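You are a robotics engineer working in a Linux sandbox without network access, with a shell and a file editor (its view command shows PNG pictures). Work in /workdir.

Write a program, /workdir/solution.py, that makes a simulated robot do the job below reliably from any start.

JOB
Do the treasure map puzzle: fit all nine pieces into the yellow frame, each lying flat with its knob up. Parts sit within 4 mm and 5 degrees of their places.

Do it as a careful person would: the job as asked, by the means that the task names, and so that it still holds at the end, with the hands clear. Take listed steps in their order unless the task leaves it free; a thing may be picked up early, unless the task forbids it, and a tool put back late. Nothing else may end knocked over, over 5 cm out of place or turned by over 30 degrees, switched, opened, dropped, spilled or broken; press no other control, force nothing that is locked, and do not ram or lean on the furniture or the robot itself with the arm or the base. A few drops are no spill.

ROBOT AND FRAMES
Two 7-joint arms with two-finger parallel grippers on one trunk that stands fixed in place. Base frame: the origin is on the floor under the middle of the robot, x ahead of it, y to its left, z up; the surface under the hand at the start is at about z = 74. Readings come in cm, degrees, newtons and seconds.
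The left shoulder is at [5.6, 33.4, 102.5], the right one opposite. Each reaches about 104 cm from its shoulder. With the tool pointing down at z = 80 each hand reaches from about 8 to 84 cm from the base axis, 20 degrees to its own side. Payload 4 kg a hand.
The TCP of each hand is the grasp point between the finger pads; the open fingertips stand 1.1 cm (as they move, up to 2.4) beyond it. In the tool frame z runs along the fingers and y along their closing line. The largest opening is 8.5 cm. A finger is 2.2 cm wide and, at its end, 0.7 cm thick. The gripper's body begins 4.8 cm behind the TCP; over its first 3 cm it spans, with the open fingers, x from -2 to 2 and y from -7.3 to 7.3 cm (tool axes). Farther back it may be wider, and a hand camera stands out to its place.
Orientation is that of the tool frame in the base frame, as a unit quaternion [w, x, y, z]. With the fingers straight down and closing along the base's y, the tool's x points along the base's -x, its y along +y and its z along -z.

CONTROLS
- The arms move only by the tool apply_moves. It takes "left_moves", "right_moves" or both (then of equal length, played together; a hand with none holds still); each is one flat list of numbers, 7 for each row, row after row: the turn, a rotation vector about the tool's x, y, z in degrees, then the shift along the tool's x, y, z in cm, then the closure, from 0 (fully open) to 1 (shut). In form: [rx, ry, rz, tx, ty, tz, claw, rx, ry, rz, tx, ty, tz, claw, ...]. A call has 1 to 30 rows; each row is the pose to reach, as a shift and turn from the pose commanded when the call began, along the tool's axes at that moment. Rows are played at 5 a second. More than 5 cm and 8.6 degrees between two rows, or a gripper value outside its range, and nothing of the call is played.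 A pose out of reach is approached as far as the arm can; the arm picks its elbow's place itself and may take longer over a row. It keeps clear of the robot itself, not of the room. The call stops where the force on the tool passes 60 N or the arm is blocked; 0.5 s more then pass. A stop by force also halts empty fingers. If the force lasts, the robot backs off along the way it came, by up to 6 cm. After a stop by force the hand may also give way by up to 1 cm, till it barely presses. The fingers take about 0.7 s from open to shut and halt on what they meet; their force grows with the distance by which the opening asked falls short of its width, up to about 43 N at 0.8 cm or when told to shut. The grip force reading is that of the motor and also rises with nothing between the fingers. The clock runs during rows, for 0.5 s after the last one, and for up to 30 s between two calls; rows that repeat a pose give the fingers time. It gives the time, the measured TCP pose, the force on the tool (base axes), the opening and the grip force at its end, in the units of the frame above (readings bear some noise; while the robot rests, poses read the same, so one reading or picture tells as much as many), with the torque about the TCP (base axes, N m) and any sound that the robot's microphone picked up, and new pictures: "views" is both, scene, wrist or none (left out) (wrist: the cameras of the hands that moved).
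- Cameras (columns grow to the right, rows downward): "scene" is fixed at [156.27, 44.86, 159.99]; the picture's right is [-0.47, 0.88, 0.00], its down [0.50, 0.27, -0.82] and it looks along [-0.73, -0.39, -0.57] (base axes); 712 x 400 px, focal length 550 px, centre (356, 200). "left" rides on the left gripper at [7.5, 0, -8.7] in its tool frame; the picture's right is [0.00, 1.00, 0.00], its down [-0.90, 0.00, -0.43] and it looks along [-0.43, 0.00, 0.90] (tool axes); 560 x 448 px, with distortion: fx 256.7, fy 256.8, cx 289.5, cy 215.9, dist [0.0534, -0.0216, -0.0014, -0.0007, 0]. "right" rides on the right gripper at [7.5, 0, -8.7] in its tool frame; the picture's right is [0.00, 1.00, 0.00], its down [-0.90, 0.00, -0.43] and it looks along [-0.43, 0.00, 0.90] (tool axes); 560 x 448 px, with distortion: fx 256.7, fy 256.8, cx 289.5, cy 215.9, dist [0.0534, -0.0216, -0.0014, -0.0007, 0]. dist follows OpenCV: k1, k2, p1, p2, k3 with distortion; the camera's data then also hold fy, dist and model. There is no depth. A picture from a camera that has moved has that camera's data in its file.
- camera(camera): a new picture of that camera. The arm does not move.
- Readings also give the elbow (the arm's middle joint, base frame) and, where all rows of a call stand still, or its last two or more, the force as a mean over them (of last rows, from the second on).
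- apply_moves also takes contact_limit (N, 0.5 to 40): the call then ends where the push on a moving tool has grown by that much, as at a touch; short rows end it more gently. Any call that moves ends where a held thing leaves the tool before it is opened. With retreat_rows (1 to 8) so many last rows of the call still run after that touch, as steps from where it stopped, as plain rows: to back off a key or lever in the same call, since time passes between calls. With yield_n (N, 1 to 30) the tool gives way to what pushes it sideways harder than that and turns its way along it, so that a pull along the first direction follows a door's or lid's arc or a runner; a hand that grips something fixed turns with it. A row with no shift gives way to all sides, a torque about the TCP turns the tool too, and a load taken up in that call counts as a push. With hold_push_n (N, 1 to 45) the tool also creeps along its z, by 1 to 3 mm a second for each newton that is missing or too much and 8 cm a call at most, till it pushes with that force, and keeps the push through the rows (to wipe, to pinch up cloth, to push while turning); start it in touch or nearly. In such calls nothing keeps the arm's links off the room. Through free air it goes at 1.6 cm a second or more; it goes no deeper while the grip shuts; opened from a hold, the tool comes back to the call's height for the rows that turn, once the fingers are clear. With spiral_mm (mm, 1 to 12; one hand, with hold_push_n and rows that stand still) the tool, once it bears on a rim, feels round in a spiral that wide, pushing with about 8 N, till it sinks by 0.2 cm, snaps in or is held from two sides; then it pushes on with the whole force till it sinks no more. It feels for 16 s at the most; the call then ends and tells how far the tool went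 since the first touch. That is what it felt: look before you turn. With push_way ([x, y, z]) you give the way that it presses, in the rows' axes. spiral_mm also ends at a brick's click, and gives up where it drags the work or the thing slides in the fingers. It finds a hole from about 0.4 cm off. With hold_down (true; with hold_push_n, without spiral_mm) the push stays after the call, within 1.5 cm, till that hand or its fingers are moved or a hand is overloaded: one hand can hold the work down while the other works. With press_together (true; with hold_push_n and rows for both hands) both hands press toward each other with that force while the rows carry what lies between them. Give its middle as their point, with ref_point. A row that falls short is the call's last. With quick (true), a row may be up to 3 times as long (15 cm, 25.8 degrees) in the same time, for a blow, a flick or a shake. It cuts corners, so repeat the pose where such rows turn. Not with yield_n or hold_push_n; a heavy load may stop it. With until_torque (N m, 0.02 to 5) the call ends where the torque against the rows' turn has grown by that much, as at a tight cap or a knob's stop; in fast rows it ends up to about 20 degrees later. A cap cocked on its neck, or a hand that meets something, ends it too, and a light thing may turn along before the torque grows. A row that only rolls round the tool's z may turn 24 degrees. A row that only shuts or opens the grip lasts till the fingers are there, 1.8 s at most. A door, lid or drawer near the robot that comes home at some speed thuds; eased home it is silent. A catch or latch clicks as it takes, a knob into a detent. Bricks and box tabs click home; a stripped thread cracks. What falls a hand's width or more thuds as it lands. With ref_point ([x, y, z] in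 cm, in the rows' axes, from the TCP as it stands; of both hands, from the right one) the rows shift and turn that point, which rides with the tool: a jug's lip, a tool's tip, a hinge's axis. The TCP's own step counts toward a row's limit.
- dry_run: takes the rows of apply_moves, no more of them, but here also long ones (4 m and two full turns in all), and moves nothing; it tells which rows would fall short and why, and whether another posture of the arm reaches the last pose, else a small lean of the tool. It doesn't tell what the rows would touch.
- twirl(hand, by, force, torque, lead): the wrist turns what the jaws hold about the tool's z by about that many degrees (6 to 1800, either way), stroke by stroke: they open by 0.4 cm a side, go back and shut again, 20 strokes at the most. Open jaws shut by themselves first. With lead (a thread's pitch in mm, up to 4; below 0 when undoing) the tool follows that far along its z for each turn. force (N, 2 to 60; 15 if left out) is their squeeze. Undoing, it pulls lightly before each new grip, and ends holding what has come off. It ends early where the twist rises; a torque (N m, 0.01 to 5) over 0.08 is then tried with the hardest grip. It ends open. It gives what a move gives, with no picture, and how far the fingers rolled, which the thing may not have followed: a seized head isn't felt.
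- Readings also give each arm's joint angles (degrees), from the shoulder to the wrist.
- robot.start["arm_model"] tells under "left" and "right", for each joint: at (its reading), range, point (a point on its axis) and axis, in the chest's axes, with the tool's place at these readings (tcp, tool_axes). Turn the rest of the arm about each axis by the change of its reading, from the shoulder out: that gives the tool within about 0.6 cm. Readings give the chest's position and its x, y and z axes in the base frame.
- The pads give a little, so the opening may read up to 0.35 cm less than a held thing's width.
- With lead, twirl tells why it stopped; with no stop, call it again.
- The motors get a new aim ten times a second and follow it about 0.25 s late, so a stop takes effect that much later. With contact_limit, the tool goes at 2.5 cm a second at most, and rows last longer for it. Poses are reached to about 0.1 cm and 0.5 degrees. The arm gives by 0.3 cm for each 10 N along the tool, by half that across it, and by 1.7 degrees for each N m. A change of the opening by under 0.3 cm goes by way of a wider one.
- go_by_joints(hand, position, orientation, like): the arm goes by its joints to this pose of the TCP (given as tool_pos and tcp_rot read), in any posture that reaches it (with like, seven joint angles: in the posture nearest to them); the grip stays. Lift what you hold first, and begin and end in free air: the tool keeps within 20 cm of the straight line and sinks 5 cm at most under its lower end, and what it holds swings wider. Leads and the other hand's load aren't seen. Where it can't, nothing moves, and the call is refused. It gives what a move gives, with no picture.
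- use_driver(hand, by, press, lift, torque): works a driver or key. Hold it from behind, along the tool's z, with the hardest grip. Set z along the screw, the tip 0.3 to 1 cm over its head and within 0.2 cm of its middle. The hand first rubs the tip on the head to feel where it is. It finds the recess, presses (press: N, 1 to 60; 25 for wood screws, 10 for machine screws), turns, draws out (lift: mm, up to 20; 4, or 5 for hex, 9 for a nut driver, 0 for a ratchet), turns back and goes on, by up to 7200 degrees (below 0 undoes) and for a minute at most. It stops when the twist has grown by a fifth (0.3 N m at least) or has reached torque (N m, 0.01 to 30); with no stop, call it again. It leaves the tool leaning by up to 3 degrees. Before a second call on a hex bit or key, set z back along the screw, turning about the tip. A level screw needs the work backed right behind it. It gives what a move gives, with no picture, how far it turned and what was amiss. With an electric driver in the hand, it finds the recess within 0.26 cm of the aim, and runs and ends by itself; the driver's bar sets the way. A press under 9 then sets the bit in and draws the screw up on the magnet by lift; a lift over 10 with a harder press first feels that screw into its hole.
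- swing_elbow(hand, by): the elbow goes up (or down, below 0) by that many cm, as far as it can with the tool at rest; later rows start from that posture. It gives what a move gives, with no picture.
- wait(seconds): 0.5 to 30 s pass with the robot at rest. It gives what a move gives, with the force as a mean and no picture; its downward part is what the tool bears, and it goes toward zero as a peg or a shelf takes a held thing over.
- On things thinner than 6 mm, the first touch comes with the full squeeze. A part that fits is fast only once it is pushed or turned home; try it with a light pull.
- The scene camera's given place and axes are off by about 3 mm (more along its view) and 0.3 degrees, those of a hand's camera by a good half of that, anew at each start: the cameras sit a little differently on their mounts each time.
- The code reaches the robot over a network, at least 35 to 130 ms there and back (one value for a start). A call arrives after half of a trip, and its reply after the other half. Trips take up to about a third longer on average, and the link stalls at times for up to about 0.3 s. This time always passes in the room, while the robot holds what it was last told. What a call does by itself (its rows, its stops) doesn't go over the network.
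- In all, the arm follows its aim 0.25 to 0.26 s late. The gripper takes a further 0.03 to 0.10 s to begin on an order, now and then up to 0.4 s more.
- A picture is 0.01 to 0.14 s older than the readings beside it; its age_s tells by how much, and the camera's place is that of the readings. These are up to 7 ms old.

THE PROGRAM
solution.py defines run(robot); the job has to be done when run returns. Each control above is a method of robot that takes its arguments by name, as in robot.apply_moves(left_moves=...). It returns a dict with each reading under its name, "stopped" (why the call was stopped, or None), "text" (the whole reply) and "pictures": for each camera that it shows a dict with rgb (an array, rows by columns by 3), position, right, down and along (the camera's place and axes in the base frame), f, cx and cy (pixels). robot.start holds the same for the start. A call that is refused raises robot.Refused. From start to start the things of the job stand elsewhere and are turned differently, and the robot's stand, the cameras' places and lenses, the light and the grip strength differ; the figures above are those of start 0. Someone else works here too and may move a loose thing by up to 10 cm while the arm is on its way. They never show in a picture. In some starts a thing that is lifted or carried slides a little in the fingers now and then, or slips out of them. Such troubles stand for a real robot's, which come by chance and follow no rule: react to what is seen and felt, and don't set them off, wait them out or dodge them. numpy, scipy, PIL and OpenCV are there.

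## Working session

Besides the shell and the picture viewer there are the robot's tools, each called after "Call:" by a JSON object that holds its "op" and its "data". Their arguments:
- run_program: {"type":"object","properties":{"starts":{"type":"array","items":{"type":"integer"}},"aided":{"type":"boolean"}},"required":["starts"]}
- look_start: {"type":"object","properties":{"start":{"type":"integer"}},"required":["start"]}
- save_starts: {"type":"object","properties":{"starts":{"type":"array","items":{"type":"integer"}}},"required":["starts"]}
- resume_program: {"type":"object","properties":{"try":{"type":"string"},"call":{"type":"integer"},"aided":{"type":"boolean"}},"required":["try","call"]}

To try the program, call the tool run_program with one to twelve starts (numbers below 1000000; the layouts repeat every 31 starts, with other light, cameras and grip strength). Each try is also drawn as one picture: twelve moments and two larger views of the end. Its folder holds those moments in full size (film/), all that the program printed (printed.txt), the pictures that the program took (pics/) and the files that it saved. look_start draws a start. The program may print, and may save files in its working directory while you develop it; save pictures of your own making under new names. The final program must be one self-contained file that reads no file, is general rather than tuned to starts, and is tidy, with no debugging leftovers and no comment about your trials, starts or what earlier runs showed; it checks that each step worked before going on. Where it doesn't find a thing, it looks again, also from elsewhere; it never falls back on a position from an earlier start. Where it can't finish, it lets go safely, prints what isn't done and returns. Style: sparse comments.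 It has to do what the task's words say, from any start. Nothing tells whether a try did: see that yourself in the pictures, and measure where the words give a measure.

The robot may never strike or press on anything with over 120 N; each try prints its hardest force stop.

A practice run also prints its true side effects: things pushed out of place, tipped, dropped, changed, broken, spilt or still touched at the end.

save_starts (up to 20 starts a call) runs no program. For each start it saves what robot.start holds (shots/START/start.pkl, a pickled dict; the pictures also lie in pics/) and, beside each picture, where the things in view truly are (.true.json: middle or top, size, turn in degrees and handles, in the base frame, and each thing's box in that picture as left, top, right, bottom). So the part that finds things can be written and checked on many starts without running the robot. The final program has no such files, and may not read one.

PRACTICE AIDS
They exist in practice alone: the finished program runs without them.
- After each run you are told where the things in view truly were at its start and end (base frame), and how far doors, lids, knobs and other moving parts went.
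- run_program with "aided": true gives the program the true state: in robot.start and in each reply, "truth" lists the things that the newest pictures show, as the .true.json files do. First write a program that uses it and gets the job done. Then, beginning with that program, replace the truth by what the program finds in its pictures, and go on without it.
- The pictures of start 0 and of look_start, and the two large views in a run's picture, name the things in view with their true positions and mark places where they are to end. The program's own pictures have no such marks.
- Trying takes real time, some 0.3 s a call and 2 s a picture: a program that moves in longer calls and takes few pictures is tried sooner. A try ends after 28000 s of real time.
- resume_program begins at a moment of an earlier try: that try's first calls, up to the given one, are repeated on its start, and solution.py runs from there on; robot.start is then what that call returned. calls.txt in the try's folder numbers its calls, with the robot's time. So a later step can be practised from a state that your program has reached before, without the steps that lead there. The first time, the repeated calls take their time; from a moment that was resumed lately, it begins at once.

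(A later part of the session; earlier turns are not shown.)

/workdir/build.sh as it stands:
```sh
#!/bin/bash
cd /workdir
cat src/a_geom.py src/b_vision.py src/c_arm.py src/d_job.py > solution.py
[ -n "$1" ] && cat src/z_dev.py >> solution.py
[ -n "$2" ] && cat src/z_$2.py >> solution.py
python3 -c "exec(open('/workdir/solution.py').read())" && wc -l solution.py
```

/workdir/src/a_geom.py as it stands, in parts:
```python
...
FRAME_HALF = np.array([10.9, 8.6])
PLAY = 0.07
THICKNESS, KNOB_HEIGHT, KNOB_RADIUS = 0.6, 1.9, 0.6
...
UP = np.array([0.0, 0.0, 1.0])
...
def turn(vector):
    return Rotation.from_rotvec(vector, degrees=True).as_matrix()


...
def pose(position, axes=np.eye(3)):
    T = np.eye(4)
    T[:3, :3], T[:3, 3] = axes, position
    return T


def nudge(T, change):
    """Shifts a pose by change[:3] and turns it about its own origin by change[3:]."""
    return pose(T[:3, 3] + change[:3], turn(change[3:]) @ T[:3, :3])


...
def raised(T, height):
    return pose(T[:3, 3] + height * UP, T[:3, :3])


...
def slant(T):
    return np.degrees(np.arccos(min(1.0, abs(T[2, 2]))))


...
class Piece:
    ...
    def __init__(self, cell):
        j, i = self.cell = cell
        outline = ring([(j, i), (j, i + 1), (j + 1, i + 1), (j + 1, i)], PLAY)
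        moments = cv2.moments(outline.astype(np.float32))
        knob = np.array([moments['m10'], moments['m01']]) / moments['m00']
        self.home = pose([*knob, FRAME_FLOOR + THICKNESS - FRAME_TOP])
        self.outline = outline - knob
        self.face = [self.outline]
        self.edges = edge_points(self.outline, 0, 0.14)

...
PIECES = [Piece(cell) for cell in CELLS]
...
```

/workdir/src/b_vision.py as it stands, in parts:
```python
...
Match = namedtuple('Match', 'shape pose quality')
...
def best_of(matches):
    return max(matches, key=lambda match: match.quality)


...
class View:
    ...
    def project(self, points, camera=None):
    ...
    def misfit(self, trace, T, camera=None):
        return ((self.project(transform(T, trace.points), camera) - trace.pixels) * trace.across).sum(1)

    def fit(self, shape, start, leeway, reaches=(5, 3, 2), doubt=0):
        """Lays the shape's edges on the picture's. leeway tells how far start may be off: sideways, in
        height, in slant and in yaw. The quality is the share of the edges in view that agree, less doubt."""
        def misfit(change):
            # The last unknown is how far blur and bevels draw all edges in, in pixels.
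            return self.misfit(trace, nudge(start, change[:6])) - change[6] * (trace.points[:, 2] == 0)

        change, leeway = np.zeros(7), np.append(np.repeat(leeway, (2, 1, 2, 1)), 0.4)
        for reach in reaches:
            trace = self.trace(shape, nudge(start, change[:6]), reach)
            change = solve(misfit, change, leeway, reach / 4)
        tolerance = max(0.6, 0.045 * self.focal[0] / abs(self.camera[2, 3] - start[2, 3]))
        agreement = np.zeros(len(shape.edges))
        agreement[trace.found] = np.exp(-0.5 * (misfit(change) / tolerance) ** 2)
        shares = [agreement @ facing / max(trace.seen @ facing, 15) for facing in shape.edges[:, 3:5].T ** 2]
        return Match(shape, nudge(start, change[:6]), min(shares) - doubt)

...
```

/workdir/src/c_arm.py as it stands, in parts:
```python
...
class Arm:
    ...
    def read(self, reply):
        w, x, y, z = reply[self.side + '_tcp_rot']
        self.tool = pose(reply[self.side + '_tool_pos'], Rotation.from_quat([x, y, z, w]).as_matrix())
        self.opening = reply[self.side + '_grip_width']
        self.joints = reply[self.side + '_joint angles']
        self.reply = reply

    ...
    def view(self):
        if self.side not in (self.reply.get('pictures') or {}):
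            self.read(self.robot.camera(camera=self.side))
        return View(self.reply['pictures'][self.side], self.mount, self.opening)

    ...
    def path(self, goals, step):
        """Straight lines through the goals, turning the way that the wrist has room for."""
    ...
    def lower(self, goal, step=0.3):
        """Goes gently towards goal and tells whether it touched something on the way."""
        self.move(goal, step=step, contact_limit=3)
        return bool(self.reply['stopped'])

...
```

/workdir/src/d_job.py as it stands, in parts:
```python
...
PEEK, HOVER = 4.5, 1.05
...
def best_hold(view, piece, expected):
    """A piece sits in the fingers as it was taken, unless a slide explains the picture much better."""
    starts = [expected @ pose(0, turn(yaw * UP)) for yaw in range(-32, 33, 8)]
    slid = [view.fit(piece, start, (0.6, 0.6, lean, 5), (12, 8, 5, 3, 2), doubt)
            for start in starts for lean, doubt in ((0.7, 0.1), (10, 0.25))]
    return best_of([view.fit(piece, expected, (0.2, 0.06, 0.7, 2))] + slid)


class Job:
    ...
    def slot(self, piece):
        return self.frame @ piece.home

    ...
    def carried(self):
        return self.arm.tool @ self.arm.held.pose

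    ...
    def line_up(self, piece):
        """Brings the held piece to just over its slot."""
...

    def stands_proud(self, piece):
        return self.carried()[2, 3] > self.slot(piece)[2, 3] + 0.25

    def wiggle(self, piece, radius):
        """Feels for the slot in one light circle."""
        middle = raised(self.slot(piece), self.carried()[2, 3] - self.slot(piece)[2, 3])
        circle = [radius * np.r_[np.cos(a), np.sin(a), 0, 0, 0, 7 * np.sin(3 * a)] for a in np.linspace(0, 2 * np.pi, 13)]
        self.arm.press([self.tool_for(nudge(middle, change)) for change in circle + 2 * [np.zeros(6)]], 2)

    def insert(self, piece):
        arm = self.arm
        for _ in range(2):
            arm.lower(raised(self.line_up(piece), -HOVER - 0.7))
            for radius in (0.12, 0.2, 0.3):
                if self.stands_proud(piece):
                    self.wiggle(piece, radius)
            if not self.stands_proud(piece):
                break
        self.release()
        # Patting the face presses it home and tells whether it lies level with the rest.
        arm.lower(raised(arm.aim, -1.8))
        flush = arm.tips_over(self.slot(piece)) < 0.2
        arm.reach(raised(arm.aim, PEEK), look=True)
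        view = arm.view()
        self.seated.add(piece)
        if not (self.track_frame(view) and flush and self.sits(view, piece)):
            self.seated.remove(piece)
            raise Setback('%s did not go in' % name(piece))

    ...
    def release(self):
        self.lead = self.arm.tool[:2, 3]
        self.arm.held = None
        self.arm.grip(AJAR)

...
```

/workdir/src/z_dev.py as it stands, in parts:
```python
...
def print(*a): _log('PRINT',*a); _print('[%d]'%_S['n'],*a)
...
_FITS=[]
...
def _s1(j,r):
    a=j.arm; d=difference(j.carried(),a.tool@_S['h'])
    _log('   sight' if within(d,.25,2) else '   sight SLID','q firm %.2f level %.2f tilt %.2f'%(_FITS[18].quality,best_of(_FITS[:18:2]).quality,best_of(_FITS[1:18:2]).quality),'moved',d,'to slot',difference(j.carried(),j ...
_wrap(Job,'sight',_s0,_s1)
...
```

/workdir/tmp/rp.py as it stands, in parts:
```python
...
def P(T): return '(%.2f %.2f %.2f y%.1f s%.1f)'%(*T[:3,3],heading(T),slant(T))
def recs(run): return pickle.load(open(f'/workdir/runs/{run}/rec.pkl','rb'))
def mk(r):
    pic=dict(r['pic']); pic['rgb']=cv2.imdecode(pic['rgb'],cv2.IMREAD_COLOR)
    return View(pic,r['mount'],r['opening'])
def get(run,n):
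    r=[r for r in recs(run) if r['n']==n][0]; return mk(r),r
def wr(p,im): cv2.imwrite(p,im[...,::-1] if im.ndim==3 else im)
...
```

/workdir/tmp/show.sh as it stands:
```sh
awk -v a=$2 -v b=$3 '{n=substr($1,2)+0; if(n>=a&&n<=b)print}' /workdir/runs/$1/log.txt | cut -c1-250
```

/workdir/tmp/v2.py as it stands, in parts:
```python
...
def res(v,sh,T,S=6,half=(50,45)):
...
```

```bash
cd /workdir && python3 - <<'EOF'
def sub(path, old, new):
    s=open(path).read(); assert s.count(old)==1,(path,old,s.count(old)); open(path,'w').write(s.replace(old,new))
V='src/b_vision.py'; D='src/d_job.py'; G='src/a_geom.py'
sub(V,'''            # The last unknown is how far blur and bevels draw all edges in, in pixels.
            return self.misfit(trace, nudge(start, change[:6])) - change[6] * (trace.points[:, 2] == 0)

        change, leeway = np.zeros(7), np.append(np.repeat(leeway, (2, 1, 2, 1)), 0.4)
        for reach in reaches:
            trace = self.trace(shape, nudge(start, change[:6]), reach)
''','''            return self.misfit(trace, nudge(start, change))

        change, leeway = np.zeros(6), np.repeat(leeway, (2, 1, 2, 1))
        for reach in reaches:
            trace = self.trace(shape, nudge(start, change), reach)
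''')
sub(V,"Match(shape, nudge(start, change[:6]), min","Match(shape, nudge(start, change), min")
sub(G,"PLAY = 0.07","PLAY, BEVEL = 0.07, 0.012")
sub(G,"(j + 1, i)], PLAY)","(j + 1, i)], PLAY + BEVEL)")
sub(D,'''    def stands_proud(self, piece):
        return self.carried()[2, 3] > self.slot(piece)[2, 3] + 0.25

''','')
sub(D,'''    def insert(self, piece):
        arm = self.arm
        for _ in range(2):
            arm.lower(raised(self.line_up(piece), -HOVER - 0.7))
            for radius in (0.12, 0.2, 0.3):
                if self.stands_proud(piece):
                    self.wiggle(piece, radius)
            if not self.stands_proud(piece):
                break
        self.release()
''','''    def seat(self, piece):
        """Lowers the held piece and tells whether it got down to the frame's floor, or sank after catching."""
        self.arm.lower(raised(self.line_up(piece), -HOVER - 0.7))
        floor = max(self.slot(piece)[2, 3] + 0.25, self.carried()[2, 3] - 0.45)
        for radius in (0.12, 0.2, 0.3):
            if self.carried()[2, 3] > floor:
                self.wiggle(piece, radius)
        return self.carried()[2, 3] <= floor

    def insert(self, piece):
        arm = self.arm
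        if not self.seat(piece):
            self.seat(piece)
        self.release()
''')
EOF
cd tmp && cat > u10.py <<'EOF'
from rp import *
import os
A=[]
for run in sorted(os.listdir('/workdir/runs')):
    if not os.path.exists(f'/workdir/runs/{run}/rec.pkl') or run<'008': continue
    for r in recs(run):
        if r['by']!='sight': continue
        k=r['held'][0]; tr=r['truth'][k]; v=mk(r); E=r['tool']@r['held'][1]
        m=best_hold(v,PIECES[k],E); dz=m.pose[2,3]-tr[0][2,3]-.03; A.append((m.quality,dz,slant(m.pose)-tr[1]))
        if abs(dz)>.2 or abs(E[2,3]-tr[0][2,3])>.3 or slant(m.pose)>2: print(run,r['n'],'q %.2f dz %.2f'%(m.quality,dz),'expected dz %.2f'%(E[2,3]-tr[0][2,3]),P(m.pose),P(tr[0]),tr[1])
print(np.percentile(A,[0,1,5,25,50,75,95,99,100],axis=0))
EOF
python3 u10.py; grep -h WIGGLE ../runs/0{09,10}*/log.txt | sed 's/.*\[//; s/\]//' | awk '{print $3}' | sort -n | tr '\n' ' '; echo; grep -h "lower touched.*err" ../runs/0{09,10}*/log.txt | sed 's/.*err \[//; s/\]//' | awk '{print $3}' | sort -n | tr '\n' ' '
```

```text
008_start0 70 q 0.73 dz -0.01 expected dz 0.32 (72.91 -9.71 78.59 y6.9 s0.3) (73.02 -9.96 78.57 y7.0 s0.0) 0
008_start26 100 q 0.75 dz 0.03 expected dz 0.42 (74.97 -18.16 78.63 y-101.7 s0.1) (75.00 -18.05 78.57 y-101.0 s0.0) 1
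008_start26 150 q 0.70 dz -0.09 expected dz 0.58 (70.37 -17.47 78.41 y-89.3 s0.1) (70.50 -17.41 78.47 y-90.0 s0.0) 2
009_start9 132 q 0.68 dz -0.23 expected dz -0.07 (66.87 -13.40 79.37 y-89.9 s0.2) (66.90 -13.31 79.57 y-90.0 s0.0) 0
009_start9 133 q 0.78 dz -0.22 expected dz -0.19 (67.13 -13.12 76.38 y-90.0 s0.2) (67.10 -13.01 76.57 y-90.0 s0.0) 0
010_start10 22 q 0.73 dz 0.27 expected dz -0.01 (62.25 -18.49 79.77 y-1.2 s0.4) (62.22 -18.32 79.47 y-1.0 s0.0) 1
010_start10 45 q 0.63 dz 0.65 expected dz 0.68 (55.92 -18.40 79.35 y-0.7 s0.1) (56.02 -18.49 78.67 y-1.0 s0.0) 0
010_start10 46 q 0.71 dz 0.11 expected dz 0.66 (55.96 -18.26 76.01 y-0.6 s0.2) (56.12 -18.29 75.87 y-1.0 s0.0) 1
010_start10 52 q 0.67 dz 0.57 expected dz 0.60 (56.02 -18.19 79.37 y-1.6 s0.1) (56.02 -18.18 78.77 y-2.0 s0.0) 0
010_start10 53 q 0.63 dz 0.29 expected dz 0.63 (55.51 -18.28 76.09 y-0.3 s0.1) (55.62 -18.29 75.77 y-1.0 s0.0) 2
010_start10 98 q 0.95 dz -0.27 expected dz -0.24 (67.65 -23.16 76.13 y-1.3 s0.2) (67.71 -23.41 76.37 y-1.0 s0.0) 0
010_start13 23 q 0.67 dz 0.30 expected dz -0.03 (68.62 -23.64 79.60 y-88.8 s0.4) (68.58 -23.62 79.27 y-89.0 s0.0) 1
010_start7 21 q 0.68 dz 0.24 expected dz -0.01 (67.82 -13.33 79.74 y-95.9 s0.1) (67.88 -13.33 79.47 y-96.0 s0.0) 0
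[[ 0.56 -0.27 -3.78]
 [ 0.63 -0.19 -2.61]
 [ 0.68 -0.11 -0.88]
 [ 0.75 -0.08  0.06]
 [ 0.8  -0.05  0.15]
 [ 0.84 -0.02  0.22]
 [ 0.89  0.11  0.33]
 [ 0.93  0.29  0.4 ]
 [ 0.98  0.65  0.52]]
-0.23 -0.2 -0.16 -0.15 -0.14 -0.14 -0.09 -0.08 -0.07 -0.06 -0.06 -0.06 -0.06 -0.06 -0.05 -0.05 -0.05 -0.05 -0.04 -0.04 -0.04 -0.04 -0.04 -0.04 -0.04 -0.04 -0.03 -0.03 -0.03 -0.03 -0.03 -0.03 -0.03 -0.03 -0.03 -0.03 -0.03 -0.03 -0.03 -0.03 -0.02 -0.02 -0.02 -0.02 -0.01 -0.01 -0.01 -0.01 -0.01 -0.01 -0.01 -0.01 -0. -0. -0. 0. 0.01 0.03 0.06 0.14 0.2 0.24 0.61 0.62 0.64 
-0.18 -0.18 -0.16 -0.08 -0.07 -0.06 -0.06 -0.05 -0.05 -0.05 -0.05 -0.05 -0.05 -0.05 -0.05 -0.04 -0.04 -0.04 -0.04 -0.04 -0.04 -0.04 -0.04 -0.04 -0.03 -0.03 -0.03 -0.03 -0.03 -0.03 -0.03 -0.03 -0.02 -0.02 -0.02 -0.02 -0.02 -0.02 -0.02 -0.02 -0.02 -0.02 -0.02 -0.02 -0.02 -0.02 -0.02 -0.01 -0.01 -0.01 -0.01 -0.01 -0.01 -0. -0. -0. 0. 0.05 0.06 0.06 0.09 0.09 0.11 0.11 0.12 0.15 0.16 0.2 0.26 0.3 0.36 0.38 0.38 0.39 0.39 0.41 0.41 0.42 0.43 0.43 0.44 0.44 0.45 0.45 0.46 0.46 0.46 0.47 0.47 0.47 0.48 0.49 0.49 0.49 0.5 0.5 0.51 0.51 0.51 0.52 0.52 0.52 0.53 0.53 0.55 0.55 0.55 0.56 0.56 0.56 0.57 0.57 0.58 0.58 0.58 0.58 0.58 0.58 0.58 0.6 0.62 0.64 0.64 0.64 0.65 0.65 0.66 0.66 0.67 0.68 1.21 
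```

```bash
cd /workdir/tmp && cat > v3.py <<'EOF'
from v2 import *
ims=[]
for run,n in (('010_start10',45),('010_start13',23)):
    v,r=get(run,n); k=r['held'][0]; E=r['tool']@r['held'][1]; print(slant(r['tool']),v.camera[2,3]-E[2,3])
    m=v.fit(PIECES[k],E,(.2,.06,.7,2)); print(round(m.quality,2),P(m.pose)); ims.append(res(v,PIECES[k],m.pose,half=(110,99)))
    for dz in (-.9,-.6,-.3,0,.3):
        m=v.fit(PIECES[k],raised(E,dz),(.4,.06,.7,2),(8,5,3,2)); print(dz,round(m.quality,2),P(m.pose))
    m=v.fit(PIECES[k],raised(E,r['truth'][k][0][2,3]-E[2,3]),(.3,.06,.7,2),(8,5,3,2)); ims.append(res(v,PIECES[k],m.pose,half=(110,99)))
wr('a.jpg',np.vstack([np.hstack(ims[:2]),np.hstack(ims[2:])]))
EOF
python3 v3.py
```

```text
19.973502945127763 14.094043733790414
0.63 (55.92 -18.40 79.35 y-0.7 s0.1)
-0.9 0.8 (55.85 -18.38 78.45 y-0.7 s0.2)
-0.6 0.82 (55.84 -18.39 78.75 y-0.5 s0.2)
-0.3 0.47 (55.89 -18.39 79.05 y-0.7 s0.1)
0 0.63 (55.92 -18.40 79.35 y-0.7 s0.1)
0.3 0.57 (55.91 -18.41 79.65 y-0.7 s0.1)
20.201263210323525 13.97599983887892
0.66 (68.55 -23.56 79.24 y-88.4 s0.4)
-0.9 0.34 (68.50 -23.59 78.34 y-88.7 s0.4)
-0.6 0.37 (68.53 -23.60 78.64 y-88.7 s0.4)
-0.3 0.45 (68.54 -23.61 78.94 y-88.6 s0.4)
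0 0.65 (68.55 -23.62 79.24 y-88.7 s0.4)
0.3 0.77 (68.60 -23.63 79.54 y-88.8 s0.4)
```

View /workdir/tmp/a.jpg

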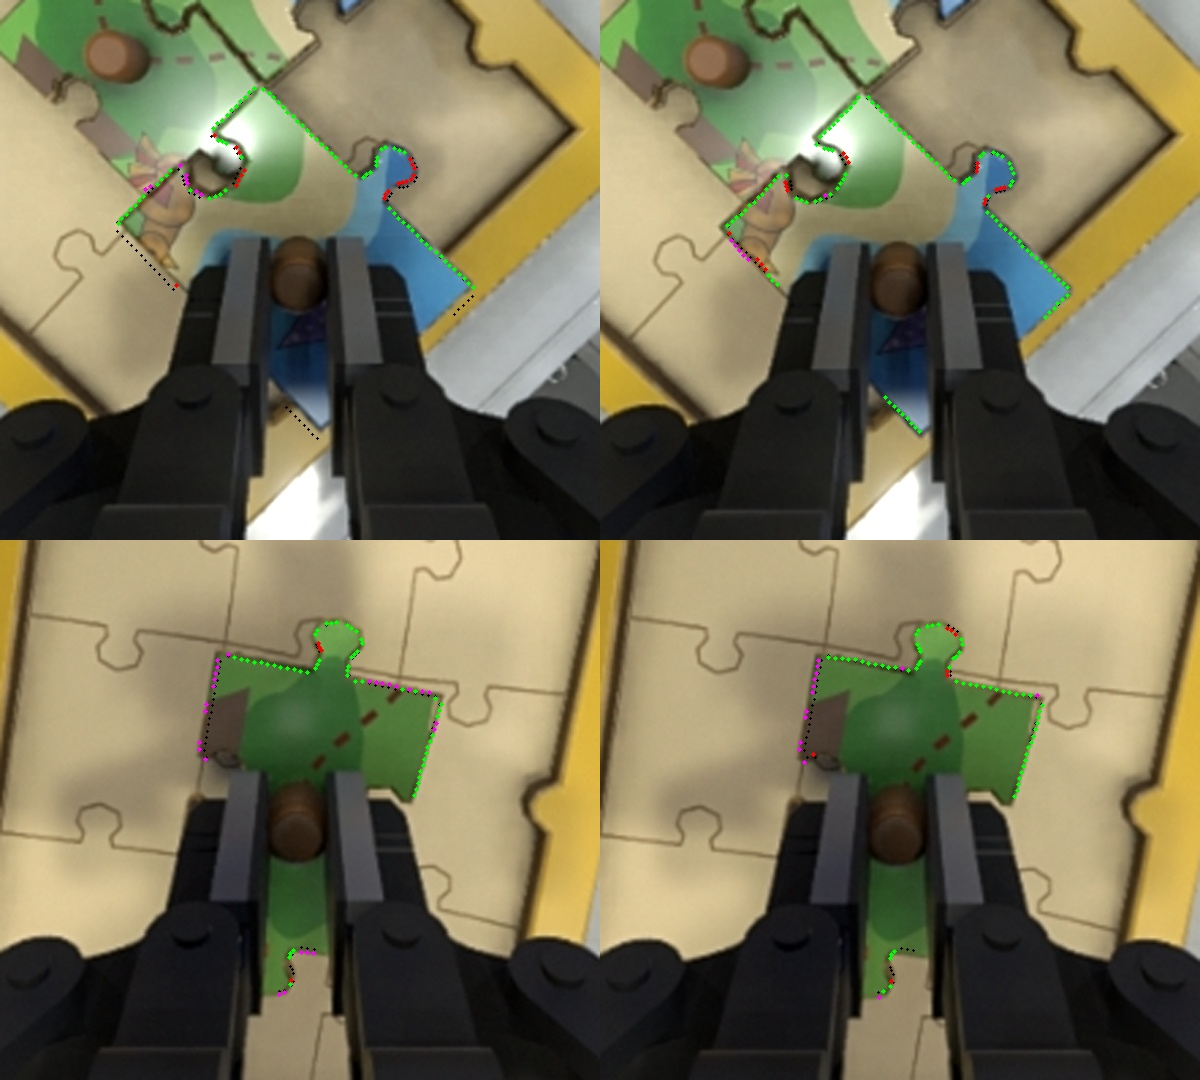

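```bash
cd /workdir && python3 - <<'EOF'
def sub(path, old, new):
    s=open(path).read(); assert s.count(old)==1,(path,old,s.count(old)); open(path,'w').write(s.replace(old,new))
D='src/d_job.py'
sub(D,'''    starts = [expected @ pose(0, turn(yaw * UP)) for yaw in range(-32, 33, 8)]
    slid = [view.fit(piece, start, (0.6, 0.6, lean, 5), (12, 8, 5, 3, 2), doubt)
            for start in starts for lean, doubt in ((0.7, 0.1), (10, 0.25))]
    return best_of([view.fit(piece, expected, (0.2, 0.06, 0.7, 2))] + slid)
''','''    matches = [view.fit(piece, expected, (0.2, 0.06, 0.7, 2))]
    for yaw, drop in product(range(-32, 33, 8), (0, 0.4, 0.8)):
        start = expected @ pose(-drop * UP, turn(yaw * UP))
        matches += [view.fit(piece, start, (0.6, 0.15, lean, 5), (12, 8, 5, 3, 2), doubt)
                    for lean, doubt in ((0.7, 0.1), (10, 0.25))]
    return best_of(matches)
''')
sub(D,"self.carried()[2, 3] - 0.45)","self.carried()[2, 3] - 0.4)")
sub('src/z_dev.py',"(_FITS[18].quality,best_of(_FITS[:18:2]).quality,best_of(_FITS[1:18:2]).quality)","(_FITS[0].quality,best_of(_FITS[1:55:2]).quality,best_of(_FITS[2:55:2]).quality)")
EOF
cd tmp && python3 u10.py; cd .. && ./build.sh dev drop
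```

```text
008_start0 70 q 0.77 dz -0.12 expected dz 0.32 (72.92 -9.72 78.48 y7.2 s0.3) (73.02 -9.96 78.57 y7.0 s0.0) 0
008_start26 100 q 0.75 dz -0.01 expected dz 0.42 (74.97 -18.16 78.59 y-101.7 s0.1) (75.00 -18.05 78.57 y-101.0 s0.0) 1
008_start26 150 q 0.72 dz -0.25 expected dz 0.58 (70.36 -17.47 78.25 y-89.8 s0.1) (70.50 -17.41 78.47 y-90.0 s0.0) 2
009_start9 59 q 0.59 dz -0.01 expected dz -0.01 (72.07 -7.22 79.49 y-90.1 s3.8) (72.06 -7.12 79.47 y-90.0 s0.0) 4
009_start9 133 q 0.78 dz -0.22 expected dz -0.19 (67.13 -13.12 76.38 y-90.0 s0.2) (67.10 -13.01 76.57 y-90.0 s0.0) 0
010_start10 45 q 0.75 dz -0.14 expected dz 0.68 (55.84 -18.39 78.56 y-0.7 s0.1) (56.02 -18.49 78.67 y-1.0 s0.0) 0
010_start10 46 q 0.73 dz -0.15 expected dz 0.66 (55.97 -18.25 75.75 y-0.8 s0.2) (56.12 -18.29 75.87 y-1.0 s0.0) 1
010_start10 52 q 0.74 dz -0.21 expected dz 0.60 (55.94 -18.17 78.59 y-1.9 s0.1) (56.02 -18.18 78.77 y-2.0 s0.0) 0
010_start10 53 q 0.72 dz -0.18 expected dz 0.63 (55.52 -18.27 75.62 y-0.6 s0.1) (55.62 -18.29 75.77 y-1.0 s0.0) 2
010_start10 98 q 0.95 dz -0.27 expected dz -0.24 (67.65 -23.16 76.13 y-1.3 s0.2) (67.71 -23.41 76.37 y-1.0 s0.0) 0
[[ 0.55 -0.27 -3.78]
 [ 0.59 -0.21 -1.89]
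 [ 0.66 -0.13 -0.87]
 [ 0.75 -0.08  0.06]
 [ 0.8  -0.06  0.15]
 [ 0.84 -0.03  0.22]
 [ 0.89  0.01  0.33]
 [ 0.93  0.05  0.4 ]
 [ 0.98  0.15  0.52]]
1035 solution.py
```

Call:
{"op": "run_program", "data": {"starts": [5,6,8,15], "aided": true}}

```text
start 5: the program ran to its end; ended at 650 s after 248 calls; force stops 0; side effects: none; picture: runs/011_start5/film.png
truly, at the start (base frame, cm): puzzle frame middle [66.0, -3.9, 74.7], turned 173.0 degrees; puzzle piece middle [60.4, -47.0, 76.0], turned 115.0 degrees; puzzle piece middle [72.4, 15.1, 76.0], turned -125.0 degrees; puzzle piece middle [71.5, 36.5, 76.0], turned -68.0 degrees; puzzle piece middle [62.3, -34.4, 76.0], turned 176.0 degrees; puzzle piece middle [73.6, -34.2, 76.0], turned -66.0 degrees; puzzle piece middle [72.0, 25.0, 76.0], turned 50.0 degrees; puzzle piece middle [69.1, -49.6, 76.0], turned 86.0 degrees; puzzle piece middle [62.4, 34.5, 76.0], turned 79.0 degrees; puzzle piece middle [62.6, 25.4, 76.0], turned -150.0 degrees; puzzle tray middle [67.2, 25.1, 74.7], turned -90.0 degrees; spare puzzle tray middle [67.3, -39.6, 74.7], turned -92.0 degrees
truly, at the end (base frame, cm): puzzle frame middle [66.0, -3.9, 74.7], turned 173.0 degrees; puzzle piece middle [72.2, 0.0, 75.9], turned 172.0 degrees; puzzle piece middle [66.6, 0.3, 75.9], turned 173.0 degrees; puzzle piece middle [61.0, 1.6, 75.9], turned 173.0 degrees; puzzle piece middle [72.0, -4.7, 75.9], turned 173.0 degrees; puzzle piece middle [66.1, -3.6, 75.9], turned 173.0 degrees; puzzle piece middle [60.1, -2.8, 75.9], turned 173.0 degrees; puzzle piece middle [71.0, -9.2, 75.9], turned 173.0 degrees; puzzle piece middle [65.6, -7.9, 75.9], turned 173.0 degrees; puzzle piece middle [60.0, -7.7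, 75.9], turned 172.0 degrees; spare puzzle tray middle [67.3, -39.6, 74.7], turned -92.0 degrees
truly, parts that move: game box lid turns from 0 (shut) to 150 (open) degrees: -0 at the start, -0 to -0 on the way, -0 at the end
[22] DROP 4 at [ 69.21 -15.26] in frame [-4.67 10.73]
[22] Setback: test drop
[26]   found (69.29 -15.65 75.32 y-58.1 s0.0) TRUE(69.18 -15.87 75.37 y-57.0 s0.0) tilt 13
[27] Setback: the piece of row 2, column 2 does not lie as it did
[30] Setback: the piece of row 2, column 2 does not lie as it did
[33] Setback: the piece of row 2, column 2 does not lie as it did
[36] Setback: the piece of row 2, column 2 does not lie as it did
[39] Setback: the piece of row 2, column 2 does not lie as it did
[42] Setback: the piece of row 2, column 2 does not lie as it did
[62] DROP 3 at [ 68.3  -17.25] in frame [-4.01 12.99]
[62] Setback: test drop
[66]   found (68.59 -17.25 74.60 y171.6 s6.8) TRUE(68.48 -17.34 74.67 y172.0 s0.0) tilt 0
[99] DROP 7 at [64.96 -0.61] in frame [ 1.34 -3.14]
[99] Setback: test drop
[104]   found (63.14 0.06 75.37 y76.9 s0.0) TRUE(62.86 -0.07 75.97 y77.0 s0.0) tilt 12
[115] Setback: the piece of row 1, column 2 did not go in
[136] DROP 5 at [65.77 10.98] in frame [  1.96 -14.69]
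[136] Setback: test drop
[140]   found (65.59 11.61 75.70 y44.6 s5.4) TRUE(65.58 11.78 75.87 y44.0 s0.0) tilt 7
[158] DROP 2 at [67.46 19.67] in frame [  1.39 -23.72]
[158] Setback: test drop
[162]   found (67.47 19.64 75.38 y-64.3 s0.0) TRUE(67.48 19.78 75.37 y-64.0 s0.0) tilt 0
[181] DROP 8 at [60.77  5.03] in frame [ 6.19 -8.39]
[181] Setback: test drop
[185]   found (60.85 5.49 74.67 y-153.8 s0.0) TRUE(60.73 5.94 75.77 y-156.0 s0.0) tilt 21
[186] Setback: the piece of row 1, column 3 does not lie as it did
[190] Setback: the piece of row 1, column 3 does not lie as it did
[194] Setback: the piece of row 1, column 3 does not lie as it did
[230] DROP 0 at [ 68.75 -18.78] in frame [-4.58 14.43]
[230] Setback: test drop
[234]   found (69.04 -18.84 74.38 y119.4 s5.9) TRUE(68.95 -18.86 74.67 y120.0 s0.0) tilt 0
[248] All nine pieces are fitted.
[248] worst of 9 xy 0.14 z 0.05 yaw 1.0 tilt 0
[248] sim 650 real 710 cpu 81 wiggles {0.12: 6} slid 2

start 6: the program ran to its end; ended at 1020 s after 311 calls; force stops 0; side effects: none; picture: runs/011_start6/film.png
truly, at the start (base frame, cm): puzzle frame middle [61.4, -10.2, 74.7], turned -84.0 degrees; puzzle piece middle [68.7, -45.6, 76.0], turned 114.0 degrees; puzzle piece middle [68.4, 10.2, 76.0], turned -123.0 degrees; puzzle piece middle [58.2, 9.7, 76.0], turned 92.0 degrees; puzzle piece middle [57.6, -32.2, 76.0], turned -30.0 degrees; puzzle piece middle [58.4, -52.5, 76.0], turned 10.0 degrees; puzzle piece middle [67.7, 20.1, 76.0], turned 52.0 degrees; puzzle piece middle [67.3, -32.5, 76.0], turned -65.0 degrees; puzzle piece middle [55.9, 30.4, 76.0], turned -166.0 degrees; puzzle piece middle [58.3, 20.1, 76.0], turned -148.0 degrees; puzzle tray middle [62.8, 20.0, 74.7], turned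 -88.0 degrees; sponge middle [82.0, 25.0, 75.6]
truly, at the end (base frame, cm): puzzle frame middle [61.4, -10.2, 74.7], turned -84.0 degrees; puzzle piece middle [67.4, -50.5, 76.0], turned -120.0 degrees; puzzle piece middle [58.6, -2.2, 77.5], turned -119.0 degrees; puzzle piece middle [57.3, -16.2, 75.9], turned -85.0 degrees; puzzle piece middle [60.8, -4.1, 75.9], turned -84.0 degrees; puzzle piece middle [61.2, -10.1, 75.9], turned -84.0 degrees; puzzle piece middle [61.9, -16.2, 75.9], turned -84.0 degrees; puzzle piece middle [61.2, -46.3, 76.0], turned -150.0 degrees; puzzle piece middle [65.4, -9.6, 75.9], turned -85.0 degrees; puzzle piece middle [66.5, -15.1, 75.9], turned -84.0 degrees; spare puzzle tray middle [62.4, -41.6, 74.7], turned -90.0 degrees
truly, parts that move: game box lid turns from 0 (shut) to 150 (open) degrees: -0 at the start, -0 to -0 on the way, -0 at the end
[22] DROP 4 at [ 61.64 -14.56] in frame [ 4.38 -0.14]
[22] Setback: test drop
[26]   found (61.69 -14.52 75.22 y5.7 s0.0) TRUE(61.61 -14.62 75.27 y5.0 s0.0) tilt 0
[44] DROP 3 at [ 58.9  -20.32] in frame [ 9.77 -3.55]
[44] Setback: test drop
[47]   found (58.98 -20.19 75.54 y-32.9 s0.0) TRUE(58.85 -20.19 76.07 y-33.0 s0.0) tilt 0
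[66] DROP 1 at [59.12 -2.01] in frame [-8.43 -1.46]
[66] Setback: test drop
[75]   found (58.91 -2.11 75.47 y-122.2 s0.0) TRUE(58.22 -2.04 76.97 y-119.0 s0.0) tilt 28
[78] Setback: the piece of row 3, column 2 does not lie as it did
[86] Setback: the piece of row 3, column 2 does not lie as it did
[96] Setback: the piece of row 3, column 2 does not lie as it did
[106] Setback: the piece of row 3, column 2 does not lie as it did
[116] Setback: the piece of row 3, column 2 does not lie as it did
[128] Setback: the piece of row 3, column 2 does not lie as it did
[136] Setback: the piece of row 3, column 2 does not lie as it did
[152] DROP 7 at [61.05 14.4 ] in frame [-24.46   2.27]
[152] Setback: test drop
[155]   found (61.15 14.29 75.72 y-161.6 s6.4) TRUE(61.32 14.26 75.87 y-162.0 s0.0) tilt 10
[176] DROP 5 at [ 64.17 -13.09] in frame [3.13 2.41]
[176] Setback: test drop
[180]   found (64.30 -13.24 75.38 y50.5 s0.0) TRUE(64.17 -13.41 75.97 y51.0 s0.0) tilt 11
[200] DROP 8 at [ 64.73 -11.92] in frame [2.02 3.03]
[200] Setback: test drop
[204]   found (64.50 -12.21 76.85 y-148.3 s20.3) TRUE(64.16 -12.30 77.17 y-150.0 s0.0) tilt 20
[311] Not fitted: the piece of row 3, column 1; the piece of row 3, column 2; the piece of row 1, column 1
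[311] worst of 9 xy 46.98 z 1.55 yaw 66.0 tilt 28
[311] sim 1020 real 1054 cpu 196 wiggles {0.12: 3} slid 1

start 8: the program ran to its end; ended at 559 s after 225 calls; force stops 0; side effects: none; picture: runs/011_start8/film.png
truly, at the start (base frame, cm): puzzle frame middle [60.9, -18.2, 74.7], turned -98.0 degrees; puzzle piece middle [63.8, -58.1, 76.0], turned 177.0 degrees; puzzle piece middle [68.0, 2.3, 76.0], turned -121.0 degrees; puzzle piece middle [59.9, 0.9, 76.0], turned -87.0 degrees; puzzle piece middle [55.6, -36.0, 76.0], turned 180.0 degrees; puzzle piece middle [58.4, -49.7, 76.0], turned -74.0 degrees; puzzle piece middle [67.0, 12.2, 76.0], turned 54.0 degrees; puzzle piece middle [66.0, -41.7, 76.0], turned 96.0 degrees; puzzle piece middle [61.8, 22.0, 76.0], turned 154.0 degrees; puzzle piece middle [57.6, 11.9, 76.0], turned -146.0 degrees; puzzle tray middle [62.2, 11.9, 74.7], turned -86.0 degrees; spare puzzle tray middle [61.9, -47.5, 74.7], turned -89.0 degrees
truly, at the end (base frame, cm): puzzle frame middle [60.9, -18.1, 74.7], turned -97.0 degrees; puzzle piece middle [57.0, -11.8, 75.9], turned -97.0 degrees; puzzle piece middle [56.8, -17.3, 75.9], turned -98.0 degrees; puzzle piece middle [55.4, -22.9, 75.9], turned -98.0 degrees; puzzle piece middle [61.6, -12.0, 75.9], turned -97.0 degrees; puzzle piece middle [60.6, -18.0, 75.9], turned -97.0 degrees; puzzle piece middle [59.9, -24.0, 75.9], turned -98.0 degrees; puzzle piece middle [66.2, -13.1, 75.9], turned -97.0 degrees; puzzle piece middle [64.9, -18.5, 75.9], turned -97.0 degrees; puzzle piece middle [64.7, -24.1, 75.9], turned -98.0 degrees; spare puzzle tray middle [61.9, -47.5, 74.7], turned -89.0 degrees
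truly, parts that move: game box lid turns from 0 (shut) to 150 (open) degrees: -0 at the start, -0 to -0 on the way, -0 at the end
[22] DROP 4 at [ 61.74 -26.93] in frame [8.54 1.78]
[22] Setback: test drop
[26]   found (62.04 -26.43 75.53 y-79.8 s0.0) TRUE(61.98 -26.31 75.87 y-81.0 s0.0) tilt 8
[27] Setback: the piece of row 2, column 2 does not lie as it did
[47] DROP 1 at [63.11 -6.19] in frame [-12.27   0.71]
[47] Setback: test drop
[51]   found (63.13 -6.04 75.48 y-117.6 s0.0) TRUE(63.11 -6.05 75.97 y-118.0 s0.0) tilt 0
[70] DROP 3 at [ 57.38 -23.49] in frame [ 5.67 -2.83]
[70] Setback: test drop
[74]   found (57.35 -23.73 75.38 y-174.9 s0.0) TRUE(57.28 -23.79 75.67 y-175.0 s0.0) tilt 6
[93] DROP 5 at [ 62.53 -12.68] in frame [-5.68  0.87]
[93] Setback: test drop
[97]   found (64.39 -13.43 76.38 y43.2 s26.7) TRUE(64.58 -13.51 76.57 y48.0 s0.0) tilt 28
[115] DROP 7 at [61.45  2.4 ] in frame [-20.47  -1.97]
[115] Setback: test drop
[120]   found (61.81 3.03 75.86 y141.9 s4.3) TRUE(61.60 3.05 76.07 y142.0 s0.0) tilt 0
[140] DROP 8 at [ 63.07 -15.37] in frame [-3.09  1.81]
[140] Setback: test drop
[143]   found (63.26 -15.51 76.72 y-148.3 s20.0) TRUE(63.47 -15.41 76.77 y-148.0 s0.0) tilt 17
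[161] DROP 0 at [ 58.81 -28.41] in frame [10.39 -0.72]
[161] Setback: test drop
[164]   found (58.91 -28.53 75.51 y-178.9 s0.0) TRUE(58.94 -28.46 75.97 y-179.0 s0.0) tilt 0
[183] DROP 2 at [ 56.07 -14.02] in frame [-3.51 -5.31]
[183] Setback: test drop
[187]   found (55.60 -14.01 76.60 y-81.0 s20.0) TRUE(55.47 -14.13 77.07 y-79.0 s0.0) tilt 20
[206] DROP 6 at [ 63.73 -31.67] in frame [13.08  4.5 ]
[206] Setback: test drop
[210]   found (63.82 -31.70 75.68 y98.1 s0.0) TRUE(63.82 -31.66 75.97 y97.0 s0.0) tilt 0
[225] All nine pieces are fitted.
[225] worst of 9 xy 0.18 z 0.05 yaw 1.0 tilt 0
[225] sim 559 real 626 cpu 59 wiggles {0.12: 3} slid 2

start 15: the program ran to its end; ended at 709 s after 256 calls; force stops 0; side effects: none; picture: runs/011_start15/film.png
truly, at the start (base frame, cm): puzzle frame middle [61.8, -15.5, 74.7], turned -85.0 degrees; puzzle piece middle [56.2, -59.2, 76.0], turned -16.0 degrees; puzzle piece middle [68.5, 3.9, 76.0], turned -128.0 degrees; puzzle piece middle [58.3, 4.4, 76.0], turned 87.0 degrees; puzzle piece middle [55.9, -48.4, 76.0], turned -85.0 degrees; puzzle piece middle [57.4, -38.8, 76.0], turned -86.0 degrees; puzzle piece middle [68.7, 13.9, 76.0], turned 47.0 degrees; puzzle piece middle [65.5, -37.6, 76.0], turned -62.0 degrees; puzzle piece middle [64.7, 24.3, 76.0], turned 147.0 degrees; puzzle piece middle [59.3, 14.8, 76.0], turned -153.0 degrees; spare puzzle tray middle [61.1, -47.0, 74.7], turned -87.0 degrees; puzzle tray middle [63.8, 14.2, 74.7], turned -93.0 degrees; sponge middle [82.0, 20.0, 75.6]; clear game tray middle [89.0, -28.5, 75.3], turned -85.0 degrees
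truly, at the end (base frame, cm): puzzle frame middle [61.8, -15.5, 74.7], turned -84.0 degrees; puzzle piece middle [56.8, -10.2, 75.9], turned -85.0 degrees; puzzle piece middle [57.7, -15.7, 75.9], turned -84.0 degrees; puzzle piece middle [57.7, -21.5, 75.9], turned -85.0 degrees; puzzle piece middle [61.3, -9.5, 75.9], turned -85.0 degrees; puzzle piece middle [61.6, -15.5, 75.9], turned -85.0 degrees; puzzle piece middle [62.2, -21.6, 75.9], turned -85.0 degrees; puzzle piece middle [65.9, -9.6, 75.9], turned -84.0 degrees; puzzle piece middle [65.8, -15.1, 75.9], turned -84.0 degrees; puzzle piece middle [66.9, -20.6, 75.9], turned -85.0 degrees; spare puzzle tray middle [61.1, -47.0, 74.7], turned -87.0 degrees
truly, parts that move: game box lid turns from 0 (shut) to 150 (open) degrees: -0 at the start, -0 to -0 on the way, -0 at the end
[22] DROP 4 at [ 58.69 -30.28] in frame [14.44 -4.29]
[22] Setback: test drop
[26]   found (58.77 -30.22 76.14 y-81.2 s1.1) TRUE(58.68 -30.21 75.97 y-81.0 s0.0) tilt 0
[44] DROP 1 at [61.51 -5.88] in frame [-9.63  0.63]
[44] Setback: test drop
[47]   found (61.60 -5.79 75.59 y-131.4 s3.0) TRUE(61.48 -5.86 75.97 y-132.0 s0.0) tilt 0
[65] DROP 3 at [ 61.4  -16.17] in frame [ 0.62 -0.49]
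[65] Setback: test drop
[69]   found (61.00 -18.41 76.18 y-84.3 s24.8) TRUE(60.89 -18.62 76.57 y-84.0 s0.0) tilt 27
[87] DROP 5 at [66.94  1.03] in frame [-16.01   6.66]
[87] Setback: test drop
[92]   found (66.83 1.23 75.80 y46.9 s6.1) TRUE(66.98 1.29 75.77 y47.0 s0.0) tilt 6
[110] Setback: the left hand did not get where it should
[133] DROP 8 at [ 63.4  -12.72] in frame [-2.59  2.08]
[133] Setback: test drop
[139]   found (64.03 -12.20 74.53 y-161.5 s0.0) TRUE(63.69 -12.10 76.47 y-164.0 s0.0) tilt 20
[140] Setback: the piece of row 1, column 3 does not lie as it did
[162] DROP 6 at [ 65.24 -14.67] in frame [-0.47  3.49]
[162] Setback: test drop
[189]   found (64.36 -14.88 76.96 y-65.3 s29.6) TRUE(64.07 -15.13 76.97 y-66.0 s0.0) tilt 30
[190] Setback: the piece of row 1, column 1 does not lie as it did
[194] Setback: the fingers did not come down beside the knob
[198] Setback: the piece of row 1, column 1 does not lie as it did
[218] DROP 0 at [ 57.14 -27.42] in frame [11.36 -5.86]
[218] Setback: test drop
[222]   found (57.11 -28.53 74.64 y-13.3 s0.0) TRUE(56.97 -28.75 75.47 y-11.0 s0.0) tilt 18
[223] Setback: the piece of row 3, column 1 does not lie as it did
[227] Setback: the piece of row 3, column 1 does not lie as it did
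[256] All nine pieces are fitted.
[256] worst of 9 xy 0.22 z 0.05 yaw 1.0 tilt 0
[256] sim 709 real 750 cpu 89 wiggles {0.12: 3} slid 1
```

```bash
cd /workdir; grep -c DROP runs/011_*/printed.txt; bash tmp/show.sh 011_start5 26 48 | grep -v -e frame -e 'r 12' | head -30; echo; bash tmp/show.sh 011_start5 105 118 | grep -v -e frame -e 'r 12'; echo; bash tmp/show.sh 011_start15 103 111 | grep -v -e ' frame' -e 'r 12'
```

```text
runs/011_start15/printed.txt:7
runs/011_start5/printed.txt:7
runs/011_start6/printed.txt:6
runs/011_start8/printed.txt:9
[26 83s] recognise r 20 [ 69.19 -15.21  75.4 ] 3:0.97 0:0.89 1:0.71 4:0.67 8:0.63 1:0.63 2:0.61
[26 83s]       3 (62.45 -34.62 75.45 y176.1 s0.0) TRUE(62.48 -34.42 75.37 y176.0 s0.0) tilt 0
[26 83s]       4 (69.29 -15.65 75.32 y-58.1 s0.0) TRUE(69.18 -15.87 75.37 y-57.0 s0.0) tilt 13
[26 83s] PRINT   found (69.29 -15.65 75.32 y-58.1 s0.0) TRUE(69.18 -15.87 75.37 y-57.0 s0.0) tilt 13
[26 83s] == PIECE 4 right cost 1.9 tilt 20 twist 82 -59 stretch 66 62 goal (66.06 -3.69 75.32 y173.0 s0.0)
[27 90s] recognise r 1.6 [ 69.29 -15.65  75.32] 4:0.47 2:0.32
[27 90s] PRINT Setback: the piece of row 2, column 2 does not lie as it did
[29 97s] recognise r 20 [ 69.29 -15.65  75.4 ] 3:0.95 0:0.90 3:0.80 2:0.77 4:0.70 0:0.68 5:0.65
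[29 97s]       3 (62.47 -34.62 75.41 y176.2 s0.0) TRUE(62.48 -34.42 75.37 y176.0 s0.0) tilt 0
[29 97s]       4 (69.32 -15.63 75.36 y-57.9 s0.0) TRUE(69.18 -15.87 75.37 y-57.0 s0.0) tilt 13
[29 97s] == PIECE 4 right cost 1.7 tilt 20 twist 62 -79 stretch 62 66 goal (66.05 -3.71 75.32 y173.0 s0.0)
[30 103s] recognise r 1.6 [ 69.32 -15.63  75.36] 4:0.43 2:0.43
[30 103s] PRINT Setback: the piece of row 2, column 2 does not lie as it did
[32 109s] recognise r 20 [ 69.32 -15.63  75.4 ] 3:0.95 2:0.81 1:0.71 0:0.69 3:0.67 5:0.67 4:0.67
[32 109s]       3 (62.45 -34.61 75.43 y176.1 s0.0) TRUE(62.48 -34.42 75.37 y176.0 s0.0) tilt 0
[32 109s]       4 (69.31 -15.64 75.34 y-57.6 s0.0) TRUE(69.18 -15.87 75.37 y-57.0 s0.0) tilt 13
[32 109s] == PIECE 4 right cost 4.4 tilt 20 twist 77 -64 stretch 65 63 goal (66.07 -3.71 75.32 y173.0 s0.0)
[33 116s] recognise r 1.6 [ 69.31 -15.64  75.34] 4:0.45 2:0.39
[33 116s] PRINT Setback: the piece of row 2, column 2 does not lie as it did
[35 122s] recognise r 20 [ 69.31 -15.64  75.4 ] 3:0.96 0:0.93 3:0.84 2:0.79 6:0.74 1:0.73 0:0.67
[35 122s]       3 (62.45 -34.63 75.44 y176.2 s0.0) TRUE(62.48 -34.42 75.37 y176.0 s0.0) tilt 0
[35 122s]       4 (69.31 -15.65 75.37 y-57.5 s0.0) TRUE(69.18 -15.87 75.37 y-57.0 s0.0) tilt 13
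[35 122s] == PIECE 4 right cost 0.7 tilt 20 twist 77 -64 stretch 65 63 goal (66.06 -3.71 75.32 y173.0 s0.0)
[36 128s] recognise r 1.6 [ 69.31 -15.65  75.37] 4:0.49 6:0.36
[36 128s] PRINT Setback: the piece of row 2, column 2 does not lie as it did
[38 135s] recognise r 20 [ 69.31 -15.65  75.4 ] 3:0.95 0:0.86 2:0.80 1:0.73 4:0.68 5:0.67 3:0.66
[38 135s]       3 (62.46 -34.63 75.43 y176.2 s0.0) TRUE(62.48 -34.42 75.37 y176.0 s0.0) tilt 0
[38 135s]       4 (69.32 -15.66 75.34 y-57.6 s0.0) TRUE(69.18 -15.87 75.37 y-57.0 s0.0) tilt 13
[38 135s] == PIECE 4 right cost 3.7 tilt 20 twist 62 -79 stretch 62 66 goal (66.08 -3.69 75.32 y173.0 s0.0)
[39 141s] recognise r 1.6 [ 69.32 -15.66  75.34] 4:0.48 2:0.43

[105 313s] recognise r 1.6 [63.14  0.06 75.37] 7:0.51 7:0.43
[105 313s]       7 (63.03 -0.04 75.44 y76.5 s0.0) TRUE(62.86 -0.07 75.97 y77.0 s0.0) tilt 12
[106 317s]    lower touched True tips 75.79 F [-0.3, 0.3, 0.4]
[108 320s]    picked w 1.16 (63.12 -0.05 75.79 y76.9 s0.0) grip err [-0.02 -0.02  0.09  0.1  -0.35 -0.12] j [54.3, 60.0, 33.0, 67.4, -11.9, 50.5, -64.3]
[110 325s]    sight q firm 0.47 level 0.42 tilt 0.26 moved [-0.03 -0.07  0.    0.01  0.02  0.15] to slot [-0.16 -0.2   4.13 -0.12 -0.08 -0.06] (65.36 -8.53 79.45 y173.0 s0.1) TRUE(65.30 -8.65 79.77 y170.0 s0.0) tilt 10
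[111 328s]    sight q firm 0.56 level 0.40 tilt 0.32 moved [-0.04 -0.    0.    0.01  0.02 -0.07] to slot [-0.04 -0.07  1.07 -0.21 -0.12 -0.09] (65.46 -8.37 76.39 y172.9 s0.2) TRUE(65.40 -8.45 76.67 y170.0 s0.0) tilt 9
[112 330s]    lower touched True tips 75.88 F [0.0, 0.5, 1.0] err [-0.07  0.04  0.24 -0.01 -0.   -0.06]
[114 333s]    lower touched True tips 75.56 F [0.7, -0.5, 1.1]
[115 334s] PRINT Setback: the piece of row 1, column 2 did not go in
[117 338s] recognise r 20 [65.23 -8.78 75.4 ] 2:0.88 7:0.76 8:0.73 0:0.63 7:0.61 8:0.57 6:0.54
[117 338s]       7 (65.54 -8.19 75.36 y170.1 s0.0) TRUE(65.40 -8.35 75.77 y170.0 s0.0) tilt 9
[117 338s] == PIECE 7 right cost 1.5 tilt 20 twist -68 -65 stretch 62 61 goal (65.54 -8.32 75.32 y173.0 s0.0)
[118 343s] recognise r 1.6 [65.54 -8.19 75.36] 7:0.75 7:0.45
[118 343s]       7 (65.38 -8.16 75.58 y170.5 s0.0) TRUE(65.40 -8.35 75.77 y170.0 s0.0) tilt 9

[103 265s]    sits 5 True q 0.92 [ 0.01 -0.02  0.    0.04] (61.94 -21.63 75.32 y-84.7 s0.0) TRUE(62.12 -21.72 75.27 y-84.0 s0.0) tilt 0
[103 265s] == PIECE 7 left cost 2.7 tilt 25 twist -110 49 stretch 65 69 goal (66.06 -14.94 75.32 y-84.7 s0.0)
[104 270s] recognise r 1.6 [64.25 23.89 75.64] 7:0.87 7:0.59
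[104 270s]       7 (64.22 23.92 75.68 y146.8 s0.0) TRUE(64.43 23.93 75.37 y147.0 s0.0) tilt 0
[105 274s]    lower touched True tips 75.43 F [-0.1, -0.8, 1.1]
[107 277s]    picked w 1.20 (64.19 23.94 75.40 y146.7 s0.0) grip err [-0.02 -0.04 -0.02 -0.22 -0.17  0.38] j [-18.6, 69.6, -43.1, 55.7, 17.7, 74.1, 107.6]
[109 282s]    move fell short [-0.39  5.78 -0.16 -0.14 -0.32  0.34] stretch 77.1 twist -80 [23.4, 83.1, -39.4, 4.4, 13.9, 93.2, 89.9]
[110 283s]    move fell short [-0.57  4.97 -0.18 -0.24 -0.38  0.36] stretch 77.1 twist -80 [25.0, 84.2, -39.2, 1.1, 13.9, 94.6, 89.8]
[110 283s] PRINT Setback: the left hand did not get where it should
```

```bash
cd /workdir/tmp && cat > v4.py <<'EOF'
from rp import *
ims=[]
for run,n,k in (('011_start5',26,4),('011_start5',27,4),('011_start6',75,1),('011_start6',78,1),('011_start15',166,6),('011_start15',190,6)):
    rs=[r for r in recs(run) if r['n']>=n and r['by'] in ('search','pick')]; r=rs[0]; v=mk(r); T=r['truth'][k][0]
    c=np.round(v.project(T[:3,3])).astype(int); h=75 if r['by']=='search' else 130
    im=cv2.getRectSubPix(v.rgb.astype(np.uint8),(2*h,2*h),(float(c[0]),float(c[1]))); ims.append(cv2.resize(im,(420,420),interpolation=cv2.INTER_CUBIC)); print(r['n'],r['by'])
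wr('a.jpg',np.vstack([np.hstack(ims[0::2]),np.hstack(ims[1::2])]))
EOF
python3 v4.py
```

```text
26 search
27 pick
75 search
78 pick
166 search
190 pick
```

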